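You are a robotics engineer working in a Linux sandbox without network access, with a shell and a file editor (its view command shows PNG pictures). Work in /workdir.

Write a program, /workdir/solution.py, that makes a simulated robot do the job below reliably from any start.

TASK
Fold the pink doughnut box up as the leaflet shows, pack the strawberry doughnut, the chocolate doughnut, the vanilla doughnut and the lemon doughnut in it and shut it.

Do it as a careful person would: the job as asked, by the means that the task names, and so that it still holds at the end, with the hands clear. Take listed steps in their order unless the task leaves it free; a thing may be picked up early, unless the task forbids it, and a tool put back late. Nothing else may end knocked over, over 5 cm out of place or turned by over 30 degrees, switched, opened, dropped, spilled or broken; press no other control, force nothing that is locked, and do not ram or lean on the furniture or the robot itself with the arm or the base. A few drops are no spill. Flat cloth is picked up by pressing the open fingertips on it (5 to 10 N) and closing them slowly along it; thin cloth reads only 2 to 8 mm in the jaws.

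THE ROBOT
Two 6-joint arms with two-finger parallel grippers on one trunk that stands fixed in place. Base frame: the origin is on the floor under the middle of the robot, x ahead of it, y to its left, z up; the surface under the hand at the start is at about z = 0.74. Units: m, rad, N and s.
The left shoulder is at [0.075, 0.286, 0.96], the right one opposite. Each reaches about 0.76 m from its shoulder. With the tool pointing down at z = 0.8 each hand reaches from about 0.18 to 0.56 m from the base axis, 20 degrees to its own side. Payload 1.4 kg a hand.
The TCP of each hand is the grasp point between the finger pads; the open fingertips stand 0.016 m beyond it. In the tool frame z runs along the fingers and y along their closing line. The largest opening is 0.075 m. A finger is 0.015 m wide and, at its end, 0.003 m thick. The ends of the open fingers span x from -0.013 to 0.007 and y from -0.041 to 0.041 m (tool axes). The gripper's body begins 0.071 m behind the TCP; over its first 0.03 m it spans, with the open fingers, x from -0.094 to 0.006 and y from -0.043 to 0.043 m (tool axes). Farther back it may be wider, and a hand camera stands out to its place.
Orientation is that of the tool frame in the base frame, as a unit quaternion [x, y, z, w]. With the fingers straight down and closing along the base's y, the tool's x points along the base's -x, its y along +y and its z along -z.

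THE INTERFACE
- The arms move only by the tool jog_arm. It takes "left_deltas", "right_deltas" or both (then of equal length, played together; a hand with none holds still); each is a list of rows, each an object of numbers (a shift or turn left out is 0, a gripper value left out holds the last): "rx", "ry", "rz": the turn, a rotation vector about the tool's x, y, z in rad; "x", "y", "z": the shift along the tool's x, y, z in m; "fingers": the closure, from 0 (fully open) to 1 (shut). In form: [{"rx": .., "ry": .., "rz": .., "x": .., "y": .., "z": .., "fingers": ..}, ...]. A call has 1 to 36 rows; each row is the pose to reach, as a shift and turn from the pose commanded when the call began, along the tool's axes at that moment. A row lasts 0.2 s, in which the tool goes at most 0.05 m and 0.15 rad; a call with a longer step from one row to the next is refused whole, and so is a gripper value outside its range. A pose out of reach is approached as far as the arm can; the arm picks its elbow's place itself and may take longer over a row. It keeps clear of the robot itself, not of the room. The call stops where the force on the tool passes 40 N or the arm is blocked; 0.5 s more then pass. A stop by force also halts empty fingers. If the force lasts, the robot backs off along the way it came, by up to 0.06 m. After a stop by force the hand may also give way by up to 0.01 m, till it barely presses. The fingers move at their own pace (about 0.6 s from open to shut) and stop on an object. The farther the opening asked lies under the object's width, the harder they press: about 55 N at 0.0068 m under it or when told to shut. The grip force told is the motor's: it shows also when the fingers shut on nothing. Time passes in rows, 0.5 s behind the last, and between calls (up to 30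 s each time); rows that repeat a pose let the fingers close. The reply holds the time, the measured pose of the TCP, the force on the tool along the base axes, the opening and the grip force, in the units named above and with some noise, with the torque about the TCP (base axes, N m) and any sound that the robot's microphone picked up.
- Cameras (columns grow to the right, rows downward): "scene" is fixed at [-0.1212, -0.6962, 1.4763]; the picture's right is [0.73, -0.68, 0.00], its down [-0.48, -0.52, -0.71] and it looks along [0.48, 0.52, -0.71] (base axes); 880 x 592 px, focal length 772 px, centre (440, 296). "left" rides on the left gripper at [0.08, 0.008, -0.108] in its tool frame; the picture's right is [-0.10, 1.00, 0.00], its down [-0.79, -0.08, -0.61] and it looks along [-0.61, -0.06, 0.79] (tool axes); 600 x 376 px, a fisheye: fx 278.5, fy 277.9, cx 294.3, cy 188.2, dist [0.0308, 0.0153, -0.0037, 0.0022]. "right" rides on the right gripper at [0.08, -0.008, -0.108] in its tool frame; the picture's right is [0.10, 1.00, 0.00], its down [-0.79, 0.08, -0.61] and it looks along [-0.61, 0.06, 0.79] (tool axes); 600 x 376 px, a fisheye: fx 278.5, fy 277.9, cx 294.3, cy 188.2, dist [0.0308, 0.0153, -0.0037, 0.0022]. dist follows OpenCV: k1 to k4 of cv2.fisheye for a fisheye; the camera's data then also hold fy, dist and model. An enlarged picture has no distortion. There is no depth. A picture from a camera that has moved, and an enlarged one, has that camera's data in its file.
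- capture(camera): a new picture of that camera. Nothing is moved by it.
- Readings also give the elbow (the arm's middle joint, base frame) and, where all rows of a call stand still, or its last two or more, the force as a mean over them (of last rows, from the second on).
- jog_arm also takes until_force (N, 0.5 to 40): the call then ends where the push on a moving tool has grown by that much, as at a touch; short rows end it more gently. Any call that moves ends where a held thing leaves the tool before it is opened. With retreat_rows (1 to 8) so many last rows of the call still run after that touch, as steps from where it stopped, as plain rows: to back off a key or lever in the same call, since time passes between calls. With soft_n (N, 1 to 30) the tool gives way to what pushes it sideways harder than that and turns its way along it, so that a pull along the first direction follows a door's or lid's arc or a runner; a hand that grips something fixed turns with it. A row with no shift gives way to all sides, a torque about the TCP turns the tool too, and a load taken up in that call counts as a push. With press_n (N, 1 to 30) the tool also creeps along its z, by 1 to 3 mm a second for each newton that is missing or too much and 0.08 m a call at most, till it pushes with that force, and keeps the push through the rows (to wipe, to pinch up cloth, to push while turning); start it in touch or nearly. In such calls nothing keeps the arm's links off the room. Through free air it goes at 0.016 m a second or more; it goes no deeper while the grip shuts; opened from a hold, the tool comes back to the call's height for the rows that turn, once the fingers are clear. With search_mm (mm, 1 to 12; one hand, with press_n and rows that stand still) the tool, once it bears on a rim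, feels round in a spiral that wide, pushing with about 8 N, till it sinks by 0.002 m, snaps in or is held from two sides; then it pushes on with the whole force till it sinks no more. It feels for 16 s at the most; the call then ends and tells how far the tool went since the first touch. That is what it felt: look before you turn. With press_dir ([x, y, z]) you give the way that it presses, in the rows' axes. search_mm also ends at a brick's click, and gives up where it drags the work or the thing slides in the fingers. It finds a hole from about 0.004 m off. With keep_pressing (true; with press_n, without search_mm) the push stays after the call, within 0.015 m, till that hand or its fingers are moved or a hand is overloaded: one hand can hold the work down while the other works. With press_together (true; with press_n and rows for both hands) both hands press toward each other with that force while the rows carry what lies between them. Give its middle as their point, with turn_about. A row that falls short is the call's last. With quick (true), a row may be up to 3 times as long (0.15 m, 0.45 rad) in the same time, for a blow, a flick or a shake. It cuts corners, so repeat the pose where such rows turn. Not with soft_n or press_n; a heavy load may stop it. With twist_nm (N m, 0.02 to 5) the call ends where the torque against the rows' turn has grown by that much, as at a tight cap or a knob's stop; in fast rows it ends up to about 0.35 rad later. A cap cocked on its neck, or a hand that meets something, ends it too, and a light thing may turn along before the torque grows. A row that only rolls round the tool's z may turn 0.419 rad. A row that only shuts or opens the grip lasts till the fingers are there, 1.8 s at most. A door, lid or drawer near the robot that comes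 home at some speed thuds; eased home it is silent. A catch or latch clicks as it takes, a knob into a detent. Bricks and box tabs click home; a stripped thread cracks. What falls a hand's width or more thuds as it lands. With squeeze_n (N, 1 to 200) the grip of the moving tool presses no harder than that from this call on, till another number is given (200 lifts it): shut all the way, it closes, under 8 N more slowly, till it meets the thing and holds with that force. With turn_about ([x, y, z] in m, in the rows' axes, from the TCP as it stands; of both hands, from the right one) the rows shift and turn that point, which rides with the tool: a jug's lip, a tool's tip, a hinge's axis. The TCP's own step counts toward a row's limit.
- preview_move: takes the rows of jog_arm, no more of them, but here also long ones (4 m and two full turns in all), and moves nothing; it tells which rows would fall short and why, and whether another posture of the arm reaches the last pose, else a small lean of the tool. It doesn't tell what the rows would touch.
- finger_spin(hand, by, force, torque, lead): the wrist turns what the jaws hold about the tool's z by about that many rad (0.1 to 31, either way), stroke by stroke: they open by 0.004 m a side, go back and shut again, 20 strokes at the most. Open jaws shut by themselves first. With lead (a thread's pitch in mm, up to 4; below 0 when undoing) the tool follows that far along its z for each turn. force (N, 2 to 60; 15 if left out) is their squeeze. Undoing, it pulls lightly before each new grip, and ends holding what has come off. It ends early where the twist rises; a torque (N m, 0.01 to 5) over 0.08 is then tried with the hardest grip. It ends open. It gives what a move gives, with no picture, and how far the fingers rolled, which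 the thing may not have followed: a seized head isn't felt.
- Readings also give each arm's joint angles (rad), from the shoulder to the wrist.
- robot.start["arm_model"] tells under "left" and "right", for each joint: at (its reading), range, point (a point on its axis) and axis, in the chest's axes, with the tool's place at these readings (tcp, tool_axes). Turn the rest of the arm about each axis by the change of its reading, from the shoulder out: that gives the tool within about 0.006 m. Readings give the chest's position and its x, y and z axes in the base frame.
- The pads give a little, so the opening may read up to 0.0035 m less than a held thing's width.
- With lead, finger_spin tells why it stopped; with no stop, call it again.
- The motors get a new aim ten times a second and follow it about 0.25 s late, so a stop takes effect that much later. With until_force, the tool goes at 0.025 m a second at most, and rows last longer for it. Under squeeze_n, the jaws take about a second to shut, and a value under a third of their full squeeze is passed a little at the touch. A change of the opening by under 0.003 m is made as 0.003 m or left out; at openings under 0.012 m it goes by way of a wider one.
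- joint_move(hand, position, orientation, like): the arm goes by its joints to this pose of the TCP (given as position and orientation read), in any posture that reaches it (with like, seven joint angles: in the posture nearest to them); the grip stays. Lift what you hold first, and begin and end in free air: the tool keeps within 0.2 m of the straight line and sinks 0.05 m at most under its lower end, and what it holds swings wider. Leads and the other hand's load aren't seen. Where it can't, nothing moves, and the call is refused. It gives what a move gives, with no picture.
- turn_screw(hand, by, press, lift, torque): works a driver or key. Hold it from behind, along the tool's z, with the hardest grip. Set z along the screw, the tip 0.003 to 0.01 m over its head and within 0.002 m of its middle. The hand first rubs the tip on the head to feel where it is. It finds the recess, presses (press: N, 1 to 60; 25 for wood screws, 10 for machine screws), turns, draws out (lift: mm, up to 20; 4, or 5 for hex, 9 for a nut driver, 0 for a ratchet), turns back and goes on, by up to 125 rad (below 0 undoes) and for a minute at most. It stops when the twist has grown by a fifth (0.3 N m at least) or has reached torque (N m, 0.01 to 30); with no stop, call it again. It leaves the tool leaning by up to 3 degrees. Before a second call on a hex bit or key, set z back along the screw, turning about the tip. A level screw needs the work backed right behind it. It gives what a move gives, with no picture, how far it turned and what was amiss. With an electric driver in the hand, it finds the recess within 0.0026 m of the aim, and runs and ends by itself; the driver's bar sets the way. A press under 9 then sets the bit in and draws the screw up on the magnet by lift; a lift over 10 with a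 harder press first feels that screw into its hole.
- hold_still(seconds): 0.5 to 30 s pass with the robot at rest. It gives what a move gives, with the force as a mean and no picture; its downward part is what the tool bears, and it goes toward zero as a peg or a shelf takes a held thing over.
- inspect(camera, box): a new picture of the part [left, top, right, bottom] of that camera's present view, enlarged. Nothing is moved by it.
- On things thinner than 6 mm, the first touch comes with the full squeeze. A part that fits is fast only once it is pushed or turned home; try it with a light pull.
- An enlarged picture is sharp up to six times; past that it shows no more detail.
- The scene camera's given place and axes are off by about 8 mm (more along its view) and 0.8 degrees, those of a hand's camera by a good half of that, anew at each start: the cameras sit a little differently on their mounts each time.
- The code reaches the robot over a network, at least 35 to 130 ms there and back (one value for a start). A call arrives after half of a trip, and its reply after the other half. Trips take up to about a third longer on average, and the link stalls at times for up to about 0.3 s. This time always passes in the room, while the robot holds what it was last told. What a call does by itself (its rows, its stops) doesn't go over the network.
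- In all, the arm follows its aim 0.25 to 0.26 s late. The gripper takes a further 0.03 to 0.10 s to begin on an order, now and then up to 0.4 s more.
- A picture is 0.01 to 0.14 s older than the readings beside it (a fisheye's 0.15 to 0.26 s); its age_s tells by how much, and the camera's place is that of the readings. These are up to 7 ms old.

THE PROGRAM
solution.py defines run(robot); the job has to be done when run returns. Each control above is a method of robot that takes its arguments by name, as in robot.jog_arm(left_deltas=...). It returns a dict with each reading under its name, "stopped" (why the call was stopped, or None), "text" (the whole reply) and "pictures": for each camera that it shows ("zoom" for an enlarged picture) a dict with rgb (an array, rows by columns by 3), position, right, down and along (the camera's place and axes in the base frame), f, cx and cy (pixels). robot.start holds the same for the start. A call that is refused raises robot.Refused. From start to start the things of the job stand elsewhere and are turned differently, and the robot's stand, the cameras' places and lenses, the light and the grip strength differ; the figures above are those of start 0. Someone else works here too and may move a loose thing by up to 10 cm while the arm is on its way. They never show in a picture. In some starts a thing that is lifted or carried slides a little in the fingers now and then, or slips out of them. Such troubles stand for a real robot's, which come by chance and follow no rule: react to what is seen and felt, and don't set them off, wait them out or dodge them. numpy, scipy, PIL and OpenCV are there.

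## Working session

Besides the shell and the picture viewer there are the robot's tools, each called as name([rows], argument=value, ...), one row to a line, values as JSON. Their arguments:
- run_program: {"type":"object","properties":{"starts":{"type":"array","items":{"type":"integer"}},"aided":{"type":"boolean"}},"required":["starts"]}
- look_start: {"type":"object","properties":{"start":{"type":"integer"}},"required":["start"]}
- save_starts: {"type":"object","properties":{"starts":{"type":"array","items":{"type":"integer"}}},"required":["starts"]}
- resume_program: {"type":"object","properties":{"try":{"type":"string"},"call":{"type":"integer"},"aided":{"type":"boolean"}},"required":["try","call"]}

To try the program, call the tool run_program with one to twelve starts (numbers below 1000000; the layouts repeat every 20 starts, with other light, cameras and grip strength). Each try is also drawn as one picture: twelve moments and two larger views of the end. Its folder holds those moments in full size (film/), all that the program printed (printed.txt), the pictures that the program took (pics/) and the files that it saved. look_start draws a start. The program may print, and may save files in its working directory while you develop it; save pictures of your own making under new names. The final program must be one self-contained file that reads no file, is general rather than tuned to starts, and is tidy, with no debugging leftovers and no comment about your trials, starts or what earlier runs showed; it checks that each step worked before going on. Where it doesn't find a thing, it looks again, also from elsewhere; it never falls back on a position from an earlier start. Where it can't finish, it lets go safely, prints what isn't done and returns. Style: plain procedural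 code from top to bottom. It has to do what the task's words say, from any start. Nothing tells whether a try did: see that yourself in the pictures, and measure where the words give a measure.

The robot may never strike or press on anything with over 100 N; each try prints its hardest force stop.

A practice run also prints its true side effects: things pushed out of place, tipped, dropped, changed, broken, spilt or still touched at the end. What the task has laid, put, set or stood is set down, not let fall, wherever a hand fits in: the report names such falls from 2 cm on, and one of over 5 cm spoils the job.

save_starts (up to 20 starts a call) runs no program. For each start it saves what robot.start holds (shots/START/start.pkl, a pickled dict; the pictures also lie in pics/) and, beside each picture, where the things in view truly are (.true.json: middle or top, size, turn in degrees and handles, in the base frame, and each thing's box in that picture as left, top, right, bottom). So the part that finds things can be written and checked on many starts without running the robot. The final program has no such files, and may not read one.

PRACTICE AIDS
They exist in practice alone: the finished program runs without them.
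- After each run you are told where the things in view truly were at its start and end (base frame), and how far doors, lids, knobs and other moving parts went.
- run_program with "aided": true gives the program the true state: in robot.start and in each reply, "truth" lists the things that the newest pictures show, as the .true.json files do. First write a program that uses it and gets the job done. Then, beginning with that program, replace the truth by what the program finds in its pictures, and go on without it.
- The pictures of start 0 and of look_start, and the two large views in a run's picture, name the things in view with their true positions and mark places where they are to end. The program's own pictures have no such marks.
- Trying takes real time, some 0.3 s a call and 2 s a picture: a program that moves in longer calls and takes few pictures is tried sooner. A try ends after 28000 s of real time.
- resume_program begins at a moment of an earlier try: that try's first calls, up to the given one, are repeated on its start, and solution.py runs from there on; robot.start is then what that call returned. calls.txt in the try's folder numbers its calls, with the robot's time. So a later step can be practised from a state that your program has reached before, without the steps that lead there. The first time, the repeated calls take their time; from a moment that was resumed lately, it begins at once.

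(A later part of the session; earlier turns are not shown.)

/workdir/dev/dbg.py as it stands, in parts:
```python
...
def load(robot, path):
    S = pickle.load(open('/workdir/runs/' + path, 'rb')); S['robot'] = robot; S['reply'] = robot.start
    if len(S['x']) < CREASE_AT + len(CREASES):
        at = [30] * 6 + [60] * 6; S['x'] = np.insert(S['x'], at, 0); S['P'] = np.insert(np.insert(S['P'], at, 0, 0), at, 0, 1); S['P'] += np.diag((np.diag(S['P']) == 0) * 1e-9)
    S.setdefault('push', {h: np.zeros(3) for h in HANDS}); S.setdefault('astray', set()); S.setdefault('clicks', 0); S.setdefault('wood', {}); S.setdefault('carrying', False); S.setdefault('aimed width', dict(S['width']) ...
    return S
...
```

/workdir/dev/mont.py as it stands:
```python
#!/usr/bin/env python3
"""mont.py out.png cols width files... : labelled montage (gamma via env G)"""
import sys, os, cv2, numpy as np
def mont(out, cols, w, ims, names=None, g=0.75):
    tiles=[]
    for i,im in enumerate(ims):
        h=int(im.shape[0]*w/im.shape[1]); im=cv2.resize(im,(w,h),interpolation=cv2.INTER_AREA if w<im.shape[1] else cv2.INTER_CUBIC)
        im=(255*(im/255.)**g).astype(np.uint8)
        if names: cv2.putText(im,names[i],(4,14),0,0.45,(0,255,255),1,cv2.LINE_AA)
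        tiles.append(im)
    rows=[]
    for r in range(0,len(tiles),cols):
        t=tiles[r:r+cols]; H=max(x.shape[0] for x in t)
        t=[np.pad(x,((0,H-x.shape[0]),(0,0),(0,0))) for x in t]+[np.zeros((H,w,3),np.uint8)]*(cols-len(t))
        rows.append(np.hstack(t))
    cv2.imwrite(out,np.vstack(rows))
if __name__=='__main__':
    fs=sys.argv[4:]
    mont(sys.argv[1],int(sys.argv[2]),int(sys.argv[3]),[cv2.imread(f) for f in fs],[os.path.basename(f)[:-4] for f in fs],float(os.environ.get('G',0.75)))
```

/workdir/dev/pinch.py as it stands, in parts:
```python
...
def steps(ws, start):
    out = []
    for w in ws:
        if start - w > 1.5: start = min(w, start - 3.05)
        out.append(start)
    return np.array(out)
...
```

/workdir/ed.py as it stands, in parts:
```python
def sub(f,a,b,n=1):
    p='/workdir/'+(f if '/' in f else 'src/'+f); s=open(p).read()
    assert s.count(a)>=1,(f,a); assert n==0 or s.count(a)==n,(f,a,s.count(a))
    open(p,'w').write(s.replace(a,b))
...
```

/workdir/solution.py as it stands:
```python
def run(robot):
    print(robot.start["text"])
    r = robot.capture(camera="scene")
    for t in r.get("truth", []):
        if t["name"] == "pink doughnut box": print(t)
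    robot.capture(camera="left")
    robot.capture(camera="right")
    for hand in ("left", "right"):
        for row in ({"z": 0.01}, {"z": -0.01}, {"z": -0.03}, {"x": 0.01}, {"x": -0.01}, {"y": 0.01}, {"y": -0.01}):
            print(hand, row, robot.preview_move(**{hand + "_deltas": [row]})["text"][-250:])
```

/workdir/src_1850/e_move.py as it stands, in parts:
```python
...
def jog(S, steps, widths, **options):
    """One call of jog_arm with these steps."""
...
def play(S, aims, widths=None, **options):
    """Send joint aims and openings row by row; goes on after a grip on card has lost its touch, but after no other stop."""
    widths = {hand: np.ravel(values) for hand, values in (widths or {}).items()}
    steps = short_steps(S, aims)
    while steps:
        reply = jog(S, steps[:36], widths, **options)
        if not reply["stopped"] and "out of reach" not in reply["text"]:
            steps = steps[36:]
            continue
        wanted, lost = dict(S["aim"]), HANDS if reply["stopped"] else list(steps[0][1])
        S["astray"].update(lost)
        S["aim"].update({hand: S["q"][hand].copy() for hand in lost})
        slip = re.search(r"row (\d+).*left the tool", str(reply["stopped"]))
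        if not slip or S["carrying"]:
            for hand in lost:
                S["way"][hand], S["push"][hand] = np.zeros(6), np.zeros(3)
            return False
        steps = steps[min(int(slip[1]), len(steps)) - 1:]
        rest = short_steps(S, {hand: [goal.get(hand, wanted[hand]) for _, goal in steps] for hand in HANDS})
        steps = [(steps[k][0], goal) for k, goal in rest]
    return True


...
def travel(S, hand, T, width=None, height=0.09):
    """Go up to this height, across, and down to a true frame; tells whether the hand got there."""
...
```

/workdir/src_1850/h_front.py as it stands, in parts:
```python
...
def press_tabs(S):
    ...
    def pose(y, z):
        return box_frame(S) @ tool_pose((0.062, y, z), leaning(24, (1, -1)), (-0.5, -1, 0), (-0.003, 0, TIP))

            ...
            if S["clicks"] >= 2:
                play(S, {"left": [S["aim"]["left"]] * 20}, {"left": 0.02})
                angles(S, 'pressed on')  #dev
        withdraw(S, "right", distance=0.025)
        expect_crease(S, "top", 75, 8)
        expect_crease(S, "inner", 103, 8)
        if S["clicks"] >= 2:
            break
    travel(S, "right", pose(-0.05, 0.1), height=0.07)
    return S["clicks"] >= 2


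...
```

```bash
cd /workdir && ./mk.sh dev/full.py && cat > a.py <<'E'
import pickle, numpy as np
from solution import *
L=pickle.load(open('runs/080_start110/log.pkl','rb'))
np.set_printoptions(precision=3,suppress=True)
for e in L:
    r=e['reply']
    if 536<r['time']<558:
        print(r['time'], r['stopped'], r['right_position'], r['right_wrist_force'], r['right_elbow'], e['q']['right'], e['aim']['right'])
print(JOINT_LOW,JOINT_HIGH)
E
python a.py; grep -h "ALERTS" runs/07[5-8]*/printed.txt runs/07[0-3]*/printed.txt | grep -o "'[0-9]* stopped in row [0-9]* ([a-z ]*): [^h][^']*\|'[0-9]* short\|'[0-9]* stopped in row [0-9]* ([a-z ]*): the [^h][^']*" | grep -v "held thing" | sort -u; cat src/g_ears.py; cat src/k_shut.py
```

```text
537.6 None [0.4149, -0.1793, 0.8532] [5.7, 0.2, -0.2] [0.255, -0.249, 1.151] [0.257 0.76  1.314 1.247 0.355 0.859] [0.257 0.727 1.329 1.235 0.347 0.869]
538.9 None [0.415, -0.1794, 0.8528] [6.5, 0.9, -0.1] [0.2551, -0.2488, 1.1521] [0.257 0.757 1.32  1.241 0.355 0.859] [0.257 0.727 1.329 1.235 0.347 0.869]
541.3 None [0.415, -0.1794, 0.8529] [5.2, 1.1, 0.2] [0.2539, -0.2489, 1.152] [0.257 0.756 1.321 1.24  0.354 0.859] [0.257 0.727 1.329 1.235 0.347 0.869]
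542.4 None [0.4149, -0.1794, 0.8529] [5.0, 1.3, 0.1] [0.2539, -0.2489, 1.152] [0.257 0.756 1.321 1.24  0.354 0.859] [0.257 0.727 1.329 1.235 0.347 0.869]
543.5 None [0.4149, -0.1795, 0.853] [4.3, 0.4, -0.5] [0.2539, -0.2489, 1.152] [0.257 0.756 1.321 1.24  0.354 0.859] [0.257 0.727 1.329 1.235 0.347 0.869]
545.8 None [0.4148, -0.1795, 0.853] [5.6, 0.2, -0.7] [0.2539, -0.2489, 1.152] [0.257 0.755 1.322 1.24  0.354 0.859] [0.257 0.727 1.329 1.235 0.347 0.869]
550.4 stopped in row 20 (right hand): the arm was blocked; the commanded pose is now the measured one [0.3403, -0.5258, 0.8004] [-1.6, 0.6, 1.3] [0.191, -0.4869, 1.1231] [-0.96   0.906  1.463  1.054  0.753  0.444] [-0.962  0.96   1.48   0.996  0.771  0.436]
552.4 None [0.3221, -0.5153, 0.8566] [0.9, 1.3, -3.4] [0.1839, -0.4832, 1.1309] [-0.975  0.867  1.356  1.372  0.74   0.511] [-1.018  0.818  1.317  1.299  0.723  0.52 ]
553.2 None [0.3206, -0.5133, 0.8561] [-0.9, 2.3, -0.8] [0.1839, -0.4832, 1.1309] [-0.973  0.866  1.363  1.374  0.733  0.512] [-1.018  0.818  1.317  1.299  0.723  0.52 ]
555.5 None [0.3415, -0.5239, 0.783] [-0.1, 0.3, 1.7] [0.1949, -0.4911, 1.1151] [-0.954  0.943  1.472  1.008  0.754  0.44 ] [-0.951  0.96   1.48   0.996  0.771  0.436]
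[-2.5  -1.52  0.5  -1.52 -1.52 -2.04] [2.5  2.04 3.04 1.52 1.52 2.04]
'100 short
'110 short
'120 short
'130 short
'131 stopped in row 6 (right hand): the force on the tool passed its limit 
'140 short
'151 short
'161 short
'171 short
'185 short
'200 short
'210 short
'220 short
'230 short
'241 short
'251 short
'261 short
'271 short
'286 short
'296 short
'306 short
'316 short


# ---------------------------------------------------------------- holding the box down, and folding the ears

def leaning(degrees, toward):
    """The fingers' direction when the hand's top leans so far toward this level direction."""
    return -np.cos(np.radians(degrees)) * UP - np.sin(np.radians(degrees)) * unit(np.r_[toward[:2], 0.0])


def hold_down(S, hand, T, width, force):
    """Press the fingertips on the card, and leave them so."""
    return any(travel(S, hand, shifted(T, 0.02 * UP), width)
               and follow(S, hand, between(true_tool(S, hand), T, 4) + [T] * 2,
                          pushes=-np.outer((0, 0, 0, 0.3, 0.7, 1), most * UP))
               for most in (force, 0.85 * force, 0.7 * force))


def end_grip(S, name, side, degrees):
    """Jaws on an ear's faces from above; the hand's camera stands beyond its end (side 1) or its crease (-1)."""
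    F = crease_frame(S, name, degrees)
    down = -np.sign(F[2, 1])
    return F @ tool_pose((0.037 + 0.01 * side, -0.003 * down, 0), (0, down, 0), (side, 0, 0))


def roll_ear(S, name, side):
    """Take an ear from above, turn it far inward, let its crease set, and let go of it square to its side."""
    turns = np.linspace(degrees_of(S, name), 154, 21)
    T = end_grip(S, name, side, turns[0])
    if (glide(S, "right", T @ frame(p=(0, 0, -0.025)), rest=0) and glide(S, "right", T, rest=1)
            and follow(S, "right", [T] * 2, PINCH) and S["width"]["right"] > 0.0012):
        trace(S, 'gripped', name)  #dev
        if follow(S, "right", [end_grip(S, name, side, d) for d in turns]):
            trace(S, 'rolled', name)  #dev
            wait(S, CREASE_TIME)
            follow(S, "right", [end_grip(S, name, side, d) for d in np.linspace(turns[-1], 90, 9)], rest=0)
        expect_crease(S, name, 88, 8)
    follow(S, "right", [true_tool(S, "right")] * 2, 0.016, rest=0)
    withdraw(S, "right", distance=0.045)


def fold_ear(S, name):
    """Roll an ear till it is seen to stay in."""
    for _ in range(5):
        now = degrees_of(S, name)
        side = max((1, -1), key=lambda side: min(readings_for(S, "right", end_grip(S, name, side, d))[1]
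                                                 for d in np.linspace(now, 154, 12)))
        travel(S, "right", shifted(end_grip(S, name, side, now), 0.04 * UP), 0.024, height=0.075)
        box_may_have_moved(S, 0.002)
        expect_crease(S, name, now, 8)
        seen = look(S, "right", name)
        compare(S, name)  #dev
        if not seen:
            look(S, "scene", name)
        elif degrees_of(S, name) > 76:
            return True
        else:
            roll_ear(S, name, side)
    return False


def fold_ears(S):
    """Fold the four ears in, while the left hand holds the blank by its front end."""
    park(S, "right", 0.1)
    calibrate_arm(S, "left", S["x"][BOX_AT:BOX_AT + 2] + (0, 0.08))
    for side, first in (("far", -0.07), ("near", 0.04)):
        for x in first + np.arange(0, 0.05, 0.005):
            T = box_frame(S) @ tool_pose((x, 0.178, CARD), leaning(42, (0, 1)), (-1, 0, 0))
            if body_gap(S, "left", T) > 0.006:
                break
        if not (hold_down(S, "left", T, 0.0, 12) and fold_ear(S, side + " back ear") and fold_ear(S, side + " front ear")):
            return False
        travel(S, "right", shifted(end_grip(S, "near back ear", -1, 0), 0.04 * UP), 0.024, height=0.075)
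        withdraw(S, "left")
    return park(S, "left", 0.1)


# ---------------------------------------------------------------- shutting the lid

# The angles of the back wall and of the lid while a fingertip brings the lid down, and on till its flap nearly lands.
LID_CLOSING = np.array([(48, 28), (65, 36), (82, 43), (91, 50), (92, 56), (91, 61)], float)
LID_HOVER = np.array([(87, 64), (88, 68), (88, 71), (88, 73), (88, 73)], float)
# The right hand's opening with its rear finger clear of the back wall, and with that finger as a stop for the box.
LID_JAWS, STOP_JAWS = 0.071, 0.059
# The left fingertips' y and z in mm on their way from the table up to the flap.
TO_FLAP = np.array([(104, 0), (112, 8), (122, 30), (122, 52), (117, 62)], float)


def on_lid(S, back, lid, width=LID_JAWS):
    """The right hand's foremost fingertip on the lid's outer face; the other one hangs behind the back wall."""
    F = panel_frames({"back": np.radians(back), "lid": np.radians(lid)})["lid"]
    point = apply(F, PANELS["lid"]["point"] + (0, -0.055, -CARD))
    fingers = leaning(np.interp(back + lid, (100, 165), (45, 32)), (-0.15, -1))
    return shifted(box_frame(S) @ tool_pose(point, fingers, (-1, 0.15, 0), (0, width / 2, TIP)), S["slip"])


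def foremost_tip(S, T):
    return apply(T, (0, S["width"]["right"] / 2, TIP))


def lead_lid(S, stations, most, width=LID_JAWS):
    return lead(S, "right", [on_lid(S, *station, width) for station in stations], width, most)


def at_front(S, y, z, lean=27):
    """The shut left hand before the front wall (in mm)."""
    fingers = leaning(np.interp(z, (30, 55), (38, lean)), (0, 1))
    return box_frame(S) @ tool_pose((0, y / 1000, z / 1000), fingers, (-1, 0, 0))


def press_lid(S, back, lid, *forces):
    """Press on the lid with these forces; tells how high the pressing fingertip then is."""
    follow(S, "right", [on_lid(S, back, lid)] * len(forces), LID_JAWS, [-force * UP for force in forces])
    return foremost_tip(S, true_tool(S, "right"))[2] - TABLE


def front_picture(S):
    """A picture from before the box; the dark parts of its upper middle are shadows."""
    return {**take(S, "left"), "free of robot": np.s_[:135, 190:500]}


def lower_lid(S):
    """With the left hand as a stop for the box, push the back wall up and the lid most of the way down."""
    if not (travel(S, "left", at_front(S, 116, 75), 0.0) and view_lid(S, "back")):
        return False
    box_may_have_moved(S, 0.003)
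    if not look(S, "left", picture=front_picture(S)):
        return False
    S["slip"] = np.zeros(3)
    first = on_lid(S, degrees_of(S, "back") - 12, degrees_of(S, "lid") - 5)
    if not (hold_down(S, "left", at_front(S, *TO_FLAP[0]), 0.0, 15)
            and travel(S, "right", shifted(first, -0.09 * box_frame(S)[:3, 1]), LID_JAWS, height=lid_top(S))
            and glide(S, "right", first, rest=0) and lead_lid(S, halved(LID_CLOSING), 6)):
        return False
    S["x"][BOX_AT:BOX_AT + 2] += 0.006 * box_frame(S)[:2, 1]
    return follow(S, "left", [at_front(S, *station) for station in TO_FLAP], rest=2)


def see_lid(S, back, lid):
    """Measure the held lid, which stands at about these angles, and how far the fingertip has slipped on it."""
    for name, degrees, doubt in (("back", back, 2), ("lid", lid, 4), ("flap", degrees_of(S, "flap"), 3)):
        expect_crease(S, name, degrees, doubt)
    box_may_have_moved(S, 0.004)
    seen = look(S, "left", "lid", picture=front_picture(S))
    compare(S, 'lid flap back')  #dev
    meant = on_lid(S, degrees_of(S, "back"), degrees_of(S, "lid"), S["width"]["right"])
    most = np.array([0.015, 0.015, 0.007])
    S["slip"] = np.clip(S["slip"] + foremost_tip(S, true_tool(S, "right")) - foremost_tip(S, meant), -most, most)
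    print('slip', 1000 * S['slip'])  #dev
    return seen and lid_direction(S) > 130


def tuck_flap(S, depth):
    """Push the flap's edge in over the front wall, the left fingertips going to this y in mm, and let it slide off them
    into the box under the right hand's push; tells if it went in."""
    if not (see_lid(S, 84, 63) and lead_lid(S, LID_HOVER, 7) and see_lid(S, *LID_HOVER[-1])
            and lead_lid(S, LID_HOVER[-2:], 7, STOP_JAWS) and see_lid(S, *LID_HOVER[-1])):
        return False
    glide(S, "left", at_front(S, 108, 60, 34), rest=1)
    lead(S, "left", [at_front(S, y, 59, 34) for y in np.r_[np.linspace(100, depth, 6), depth]], 0.0, most=6)
    angles(S, 'tucked', SHUT); print(tip(S, 'right', (0, STOP_JAWS / 2, TIP)), tip(S, 'right', (0, -STOP_JAWS / 2, TIP)), S['push']['right'], tip(S, 'left'), S['push']['left']); take(S, 'left'); snap(S, (0, 0, 0.05), 0.15)  #dev
    down, out = np.clip((np.arange(1, 19) - np.c_[[0, 6]]) / np.c_[[6, 12]], 0, 1)
    ways = {"right": [on_lid(S, 88, 73 + 15 * share, STOP_JAWS) for share in down],
            "left": [at_front(S, depth + share * (90 - depth), 59, 34) for share in out]}
    pushes = {"right": S["push"]["right"] - np.outer(7 * down, UP), "left": np.outer(1 - out, S["push"]["left"])}
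    play(S, {hand: aims_for(S, hand, ways[hand], pushes[hand]) for hand in HANDS})
    angles(S, 'lowered', SHUT); print(tip(S, 'right', (0, STOP_JAWS / 2, TIP)), tip(S, 'left'))  #dev
    follow(S, "left", [at_front(S, *station) for station in ((102, 62), (117, 62))], rest=2)
    sank = press_lid(S, 89, 91, 9, 11, 11) < 0.0525
    angles(S, 'in %s' % sank, SHUT); print(tip(S, 'right', (0, LID_JAWS / 2, TIP)), tip(S, 'left'))  #dev
    if not sank:
        lead_lid(S, LID_HOVER[::-1], 3)
    return sank


def free_lid_direction(S):
    """Look in which direction the lid points while no hand touches it; 0 if it isn't seen."""
    for y, z in ((150, 110), (170, 150)):
        travel(S, "left", at_front(S, y, z), 0.0, height=0.08)
        box_may_have_moved(S, 0.006)
        guesses, picture = [], front_picture(S)
        for back, lid in ((88, 92), (86, 82), (80, 65), (65, 58), (52, 52), (45, 35)):
            expect_crease(S, "back", back, 3 if back > 80 else 8)
            expect_crease(S, "lid", lid, 8)
            guesses.append((S["x"].copy(), S["P"].copy()))
        seen = share_found(best_fit(S, "left", picture, guesses)) > 0.55
        compare(S, 'shut? lid flap back')  #dev
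        if seen:
            return lid_direction(S)
    return 0


def press_home(S, force):
    """Press the tucked lid down near its front edge; tells whether it then lies level."""
    T = at_front(S, 55, 51)
    if travel(S, "left", at_front(S, 55, 80), 0.0, height=0.08) and glide(S, "left", T, speed=0.03, rest=0):
        follow(S, "left", [T] * 3, pushes=[-share * force * UP for share in (0.4, 0.7, 1.0)], rest=2)
    angles(S, 'home', SHUT); print(tip(S, 'left'))  #dev
    withdraw(S, "left", distance=0.04)
    return free_lid_direction(S) > 177


def shut_lid(S):
    """Shut the lid with its wings and flap inside the box."""
    for _ in range(3):
        if lower_lid(S) and any(tuck_flap(S, depth) for depth in (65, 58, 52)):
            press_lid(S, 92, 90, 13, 16, 16)
            wait(S, CREASE_TIME)
            angles(S, 'down', SHUT)  #dev
        withdraw(S, "right", distance=0.09)
        wait(S, 3)
        if free_lid_direction(S) > 170:
            return any(press_home(S, force) for force in (3, 6, 9))
    return False
```

```bash
cd /workdir && cat > a.py <<'E'
from ed import *
sub('h_front.py','''    travel(S, "right", pose(-0.05, 0.1), height=0.07)
    return S["clicks"]''','''    travel(S, "right", pose(-0.14, 0.1), height=0.07)
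    return S["clicks"]''')
sub('e_move.py','''        reply = jog(S, steps[:36], widths, **options)
        if not reply["stopped"] and "out of reach" not in reply["text"]:
''','''        reply = jog(S, steps[:36], widths, **options)
        short = re.search(r".*out of reach.*", reply["text"])
        if not (reply["stopped"] or short):
''')
sub('e_move.py','''        if not slip or S["carrying"]:
''','''        if not slip or S["carrying"]:
            print("Move cut short at %.0f s:" % reply["time"], reply["stopped"] or short[0])
''')
E
python a.py && dev/final.sh
```

```text
2104 solution.py
```

run_program(starts=[105,106,107])

```text
start 105: the program ran to its end; ended at 872 s after 385 calls; force stops 2, the hardest at 40 N; side effects: none; picture: runs/082_start105/film.png
truly, at the start (base frame, m): pink doughnut box middle [0.382, -0.197, 0.741], turned 158.0 degrees; strawberry doughnut middle [0.313, 0.171, 0.755], turned -163.0 degrees; pink doughnut box inside top [0.382, -0.199, 0.743], turned 158.0 degrees; chocolate doughnut middle [0.339, 0.089, 0.755], turned -93.0 degrees; vanilla doughnut middle [0.395, 0.196, 0.754], turned -22.0 degrees; lemon doughnut middle [0.42, 0.115, 0.755], turned 47.0 degrees; pink doughnut box right side middle [0.275, -0.153, 0.741], turned to 0.0 degrees (shut 90.0, open 0.0); pink doughnut box right front ear middle [0.322, -0.04, 0.741], turned to -0.0 degrees (shut 90.0, open 0.0); pink doughnut box front wall middle [0.428, -0.085, 0.741], turned to -0.0 degrees (shut 90.0, open 0.0); doughnut tray middle [0.367, 0.143, 0.745], turned -73.0 degrees; pink doughnut box wall top middle [0.438, -0.06, 0.741], turned to 0.0 degrees (shut 90.0, open 0.0); pink doughnut box inner wall middle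 [0.449, -0.035, 0.741], turned to 0.0 degrees (shut 90.0, open 0.0); pink doughnut box right back ear middle [0.23, -0.264, 0.741], turned to 0.0 degrees (shut 90.0, open 0.0); pink doughnut box back wall middle [0.336, -0.309, 0.741], turned to 0.0 degrees (shut 90.0, open 0.0); pink doughnut box left side middle [0.489, -0.241, 0.741], turned to 0.0 degrees (shut 90.0, open 0.0); pink doughnut box left front ear middle [0.536, -0.127, 0.741], turned to -0.0 degrees (shut 90.0, open 0.0)
truly, at the end (base frame, m): pink doughnut box middle [0.346, -0.108, 0.741], turned 179.0 degrees; strawberry doughnut middle [0.341, 0.138, 0.755], turned -178.0 degrees; pink doughnut box inside top [0.346, -0.11, 0.743], turned 179.0 degrees; chocolate doughnut middle [0.345, 0.054, 0.755], turned -108.0 degrees; vanilla doughnut middle [0.428, 0.143, 0.754], turned -36.0 degrees; lemon doughnut middle [0.43, 0.059, 0.755], turned 32.0 degrees; pink doughnut box lid flap middle [0.344, -0.299, 0.951], turned to -70.7 degrees (shut 90.0, open 0.0); pink doughnut box lid middle [0.344, -0.262, 0.859], turned to 44.0 degrees (shut 90.0, open 0.0); pink doughnut box right lid wing middle [0.257, -0.243, 0.866], turned to 90.4 degrees (shut 90.0, open 0.0); pink doughnut box left lid wing middle [0.432, -0.245, 0.866], turned to 88.4 degrees (shut 90.0, open 0.0); doughnut tray middle [0.387, 0.103, 0.745], turned -89.0 degrees; pink doughnut box wall top middle [0.348, -0.014, 0.79], turned to 77.1 degrees (shut 90.0, open 0.0); pink doughnut box back wall middle [0.345, -0.224, 0.755], turned to 34.9 degrees (shut 90.0, open 0.0); pink doughnut box front wall middle [0.348, -0.011, 0.766], turned to 89.6 degrees (shut 90.0, open 0.0); pink doughnut box inner wall middle [0.348,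 -0.018, 0.767], turned to 101.9 degrees (shut 90.0, open 0.0); pink doughnut box right front ear middle [0.285, -0.014, 0.766], turned to 89.6 degrees (shut 90.0, open 0.0)
truly, parts that move: pink doughnut box right side turns from 90 (shut) to 0 (open) degrees: 0 at the start, 0 to 136.3 on the way, 88.9 at the end; pink doughnut box right front ear turns from 90 (shut) to 0 (open) degrees: -0 at the start, -2.6 to 153.4 on the way, 89.6 at the end; pink doughnut box front wall turns from 90 (shut) to 0 (open) degrees: -0 at the start, -1.1 to 91.6 on the way, 89.6 at the end; pink doughnut box wall top turns from 90 (shut) to 0 (open) degrees: 0 at the start, -0.2 to 86.1 on the way, 77.1 at the end; pink doughnut box inner wall turns from 90 (shut) to 0 (open) degrees: 0 at the start, 0 to 123.7 on the way, 101.9 at the end; pink doughnut box right back ear turns from 90 (shut) to 0 (open) degrees: 0 at the start, -2.8 to 153.5 on the way, 89.8 at the end; pink doughnut box back wall turns from 90 (shut) to 0 (open) degrees: 0 at the start, -1.8 to 90.5 on the way, 34.9 at the end; pink doughnut box left side turns from 90 (shut) to 0 (open) degrees: 0 at the start, 0 to 142.1 on the way, 88.9 at the end
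Move cut short at 468 s: left hand out of reach, approached as far as the arm can: row 1 (row 1: the arm can't take that pose from this posture; short by 0.0 m and 0.052 rad)
Move cut short at 494 s: stopped in row 4 (right hand): the force on the tool passed its limit at 40 N (the readings are from after the stop); the commanded pose is now the measured one
Move cut short at 495 s: stopped in row 3 (right hand): the force on the tool passed its limit at 40 N (the readings are from after the stop); the commanded pose is now the measured one
Not done: fold the lid's wings and flap in; stand the box ready; pack the doughnuts; shut the lid

start 106: the program ran to its end; ended at 272 s after 135 calls; force stops 0; side effects: none; picture: runs/082_start106/film.png
truly, at the start (base frame, m): pink doughnut box middle [0.446, -0.261, 0.741], turned 179.0 degrees; strawberry doughnut middle [0.436, 0.162, 0.755], turned 162.0 degrees; pink doughnut box inside top [0.446, -0.262, 0.743], turned 179.0 degrees; chocolate doughnut middle [0.41, 0.081, 0.755], turned -128.0 degrees; vanilla doughnut middle [0.518, 0.136, 0.754], turned -58.0 degrees; lemon doughnut middle [0.492, 0.054, 0.755], turned 12.0 degrees; pink doughnut box right front ear middle [0.331, -0.137, 0.741], turned to -0.0 degrees (shut 90.0, open 0.0); pink doughnut box front wall middle [0.447, -0.14, 0.741], turned to -0.0 degrees (shut 90.0, open 0.0); pink doughnut box right side middle [0.33, -0.259, 0.741], turned to 0.0 degrees (shut 90.0, open 0.0); pink doughnut box wall top middle [0.447, -0.112, 0.741], turned to 0.0 degrees (shut 90.0, open 0.0); pink doughnut box inner wall middle [0.448, -0.086, 0.741], turned to 0.0 degrees (shut 90.0, open 0.0); pink doughnut box left front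 ear middle [0.563, -0.139, 0.741], turned to -0.0 degrees (shut 90.0, open 0.0); pink doughnut box right back ear middle [0.329, -0.38, 0.741], turned to 0.0 degrees (shut 90.0, open 0.0); pink doughnut box left side middle [0.561, -0.262, 0.741], turned to 0.0 degrees (shut 90.0, open 0.0); pink doughnut box back wall middle [0.444, -0.381, 0.741], turned to 0.0 degrees (shut 90.0, open 0.0); doughnut tray middle [0.464, 0.108, 0.745], turned -108.0 degrees
truly, at the end (base frame, m): pink doughnut box middle [0.367, -0.238, 0.742], turned -179.0 degrees; strawberry doughnut middle [0.436, 0.162, 0.755], turned 162.0 degrees; pink doughnut box inside top [0.367, -0.239, 0.743], turned -179.0 degrees; chocolate doughnut middle [0.41, 0.081, 0.755], turned -128.0 degrees; vanilla doughnut middle [0.518, 0.136, 0.754], turned -58.0 degrees; lemon doughnut middle [0.492, 0.054, 0.755], turned 12.0 degrees; pink doughnut box right back ear middle [0.273, -0.359, 0.765], turned to -0.9 degrees (shut 90.0, open 0.0); pink doughnut box lid middle [0.37, -0.474, 0.741], turned to 0.0 degrees (shut 90.0, open 0.0); pink doughnut box right lid wing middle [0.264, -0.478, 0.742], turned to 0.6 degrees (shut 90.0, open 0.0); pink doughnut box back wall middle [0.368, -0.358, 0.742], turned to -0.0 degrees (shut 90.0, open 0.0); pink doughnut box left back ear middle [0.463, -0.357, 0.765], turned to -1.0 degrees (shut 90.0, open 0.0); doughnut tray middle [0.464, 0.108, 0.745], turned -108.0 degrees; pink doughnut box left lid wing middle [0.476, -0.476, 0.742], turned to 0.1 degrees (shut 90.0, open 0.0); pink doughnut box lid flap middle [0.371, -0.585, 0.742], turned to 0.0 degrees (shut 90.0, open 0.0); pink doughnut box right side middle [0.272, -0.239, 0.766], turned to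 82.8 degrees (shut 90.0, open 0.0); pink doughnut box left side middle [0.461, -0.236, 0.765], turned to 82.6 degrees (shut 90.0, open 0.0)
truly, parts that move: pink doughnut box right front ear turns from 90 (shut) to 0 (open) degrees: -0 at the start, -10.1 to -0 on the way, -0.8 at the end; pink doughnut box front wall turns from 90 (shut) to 0 (open) degrees: -0 at the start, -0 to 1.1 on the way, 0 at the end; pink doughnut box right side turns from 90 (shut) to 0 (open) degrees: 0 at the start, 0 to 140.9 on the way, 82.8 at the end; pink doughnut box wall top turns from 90 (shut) to 0 (open) degrees: 0 at the start, 0 to 0 on the way, -0 at the end; pink doughnut box inner wall turns from 90 (shut) to 0 (open) degrees: 0 at the start, 0 to 0 on the way, 0 at the end; pink doughnut box left front ear turns from 90 (shut) to 0 (open) degrees: -0 at the start, -9 to 0.2 on the way, -0.9 at the end; pink doughnut box right back ear turns from 90 (shut) to 0 (open) degrees: 0 at the start, -10.4 to 0 on the way, -0.9 at the end; pink doughnut box left side turns from 90 (shut) to 0 (open) degrees: 0 at the start, 0 to 140.4 on the way, 82.6 at the end
Not done: fold the ears in; fold and lock the front wall; fold the back wall up; fold the lid's wings and flap in; stand the box ready; pack the doughnuts; shut the lid

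start 107: the program ran to its end; ended at 978 s after 497 calls; force stops 0; side effects: none; picture: runs/082_start107/film.png
truly, at the start (base frame, m): pink doughnut box middle [0.421, -0.231, 0.741], turned 174.0 degrees; strawberry doughnut middle [0.356, 0.126, 0.755], turned -173.0 degrees; pink doughnut box inside top [0.42, -0.233, 0.743], turned 174.0 degrees; chocolate doughnut middle [0.366, 0.042, 0.755], turned -103.0 degrees; vanilla doughnut middle [0.441, 0.137, 0.754], turned -33.0 degrees; lemon doughnut middle [0.451, 0.053, 0.755], turned 37.0 degrees; doughnut tray middle [0.404, 0.09, 0.745], turned -83.0 degrees; pink doughnut box right side middle [0.306, -0.219, 0.741], turned to 0.0 degrees (shut 90.0, open 0.0); pink doughnut box right front ear middle [0.318, -0.098, 0.741], turned to -0.0 degrees (shut 90.0, open 0.0); pink doughnut box inner wall middle [0.438, -0.057, 0.741], turned to 0.0 degrees (shut 90.0, open 0.0); pink doughnut box wall top middle [0.436, -0.084, 0.741], turned to 0.0 degrees (shut 90.0, open 0.0); pink doughnut box front wall middle [0.433, -0.111, 0.741], turned to -0.0 degrees (shut 90.0, open 0.0); pink doughnut box right back ear middle [0.294, -0.339, 0.741], turned to 0.0 degrees (shut 90.0, open 0.0); pink doughnut box back wall middle [0.408, -0.351, 0.741], turned to 0.0 degrees (shut 90.0, open 0.0); pink doughnut box left side middle [0.536, -0.243, 0.741], turned to 0.0 degrees (shut 90.0, open 0.0); pink doughnut box left front ear middle [0.548, -0.121, 0.741], turned to -0.0 degrees (shut 90.0, open 0.0)
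truly, at the end (base frame, m): pink doughnut box middle [0.353, -0.131, 0.741], turned -180.0 degrees; pink doughnut box inside top [0.353, -0.133, 0.743], turned -180.0 degrees; doughnut tray middle [0.404, 0.09, 0.745], turned -83.0 degrees; pink doughnut box back wall middle [0.354, -0.228, 0.766], turned to 87.8 degrees (shut 90.0, open 0.0); pink doughnut box right back ear middle [0.289, -0.225, 0.766], turned to 89.7 degrees (shut 90.0, open 0.0); pink doughnut box wall top middle [0.352, -0.037, 0.79], turned to 75.3 degrees (shut 90.0, open 0.0); pink doughnut box front wall middle [0.352, -0.034, 0.766], turned to 89.6 degrees (shut 90.0, open 0.0); pink doughnut box inner wall middle [0.352, -0.041, 0.768], turned to 103.6 degrees (shut 90.0, open 0.0); pink doughnut box right front ear middle [0.29, -0.038, 0.766], turned to 89.6 degrees (shut 90.0, open 0.0); pink doughnut box lid flap middle [0.353, -0.046, 0.765], turned to 86.0 degrees (shut 90.0, open 0.0); pink doughnut box lid middle [0.353, -0.138, 0.787], turned to 93.8 degrees (shut 90.0, open 0.0); pink doughnut box right lid wing middle [0.266, -0.136, 0.768], turned to 89.0 degrees (shut 90.0, open 0.0); pink doughnut box right side middle [0.261, -0.132, 0.766], turned to 89.5 degrees (shut 90.0, open 0.0); pink doughnut box left side middle [0.445, -0.13, 0.766], turned to 89.5 degrees (shut 90.0, open 0.0)
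truly, parts that move: pink doughnut box right side turns from 90 (shut) to 0 (open) degrees: 0 at the start, 0 to 131.3 on the way, 89.5 at the end; pink doughnut box right front ear turns from 90 (shut) to 0 (open) degrees: -0 at the start, -0 to 153.7 on the way, 89.6 at the end; pink doughnut box inner wall turns from 90 (shut) to 0 (open) degrees: 0 at the start, 0 to 123.2 on the way, 103.6 at the end; pink doughnut box wall top turns from 90 (shut) to 0 (open) degrees: 0 at the start, -0.6 to 80.5 on the way, 75.3 at the end; pink doughnut box front wall turns from 90 (shut) to 0 (open) degrees: -0 at the start, -0.7 to 91.1 on the way, 89.6 at the end; pink doughnut box right back ear turns from 90 (shut) to 0 (open) degrees: 0 at the start, 0 to 153.4 on the way, 89.7 at the end; pink doughnut box back wall turns from 90 (shut) to 0 (open) degrees: 0 at the start, -0.5 to 90.5 on the way, 87.8 at the end; pink doughnut box left side turns from 90 (shut) to 0 (open) degrees: 0 at the start, 0 to 141.9 on the way, 89.5 at the end
```

```bash
cd /workdir && cp solution.py final_082.py && tail -32 runs/082_start106/calls.txt | tr '\n' ';'; ls runs/082_start106/pics/*.png | tail -14; cd runs/082_start106; python ../../dev/mont.py /tmp/m.png 3 500 $(ls pics/*.png | tail -9) film/09* film/10* film/11*
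```

```text
104 205.6 s joint_move;105 209.0 s jog_arm;106 209.0 s capture;107 209.4 s inspect;108 213.8 s jog_arm;109 213.9 s capture;110 216.8 s jog_arm;111 216.9 s capture;112 217.3 s inspect;113 223.1 s jog_arm;114 223.2 s capture;115 226.9 s jog_arm;116 228.9 s jog_arm;117 233.1 s jog_arm;118 233.2 s capture;119 236.9 s capture;120 238.9 s jog_arm;121 239.0 s capture;122 242.9 s capture;123 244.9 s jog_arm;124 244.9 s capture;125 248.7 s capture;126 250.7 s jog_arm;127 250.8 s capture;128 254.6 s capture;129 256.6 s jog_arm;130 256.7 s capture;131 260.3 s capture;132 262.2 s jog_arm;133 266.5 s jog_arm;134 268.2 s jog_arm;135 272.2 s jog_arm;runs/082_start106/pics/137_left.png
runs/082_start106/pics/140_left.png
runs/082_start106/pics/141_zoom.png
runs/082_start106/pics/143_left.png
runs/082_start106/pics/148_right.png
runs/082_start106/pics/149_scene.png
runs/082_start106/pics/151_right.png
runs/082_start106/pics/152_scene.png
runs/082_start106/pics/154_right.png
runs/082_start106/pics/155_scene.png
runs/082_start106/pics/157_right.png
runs/082_start106/pics/158_scene.png
runs/082_start106/pics/160_right.png
runs/082_start106/pics/161_scene.png
```

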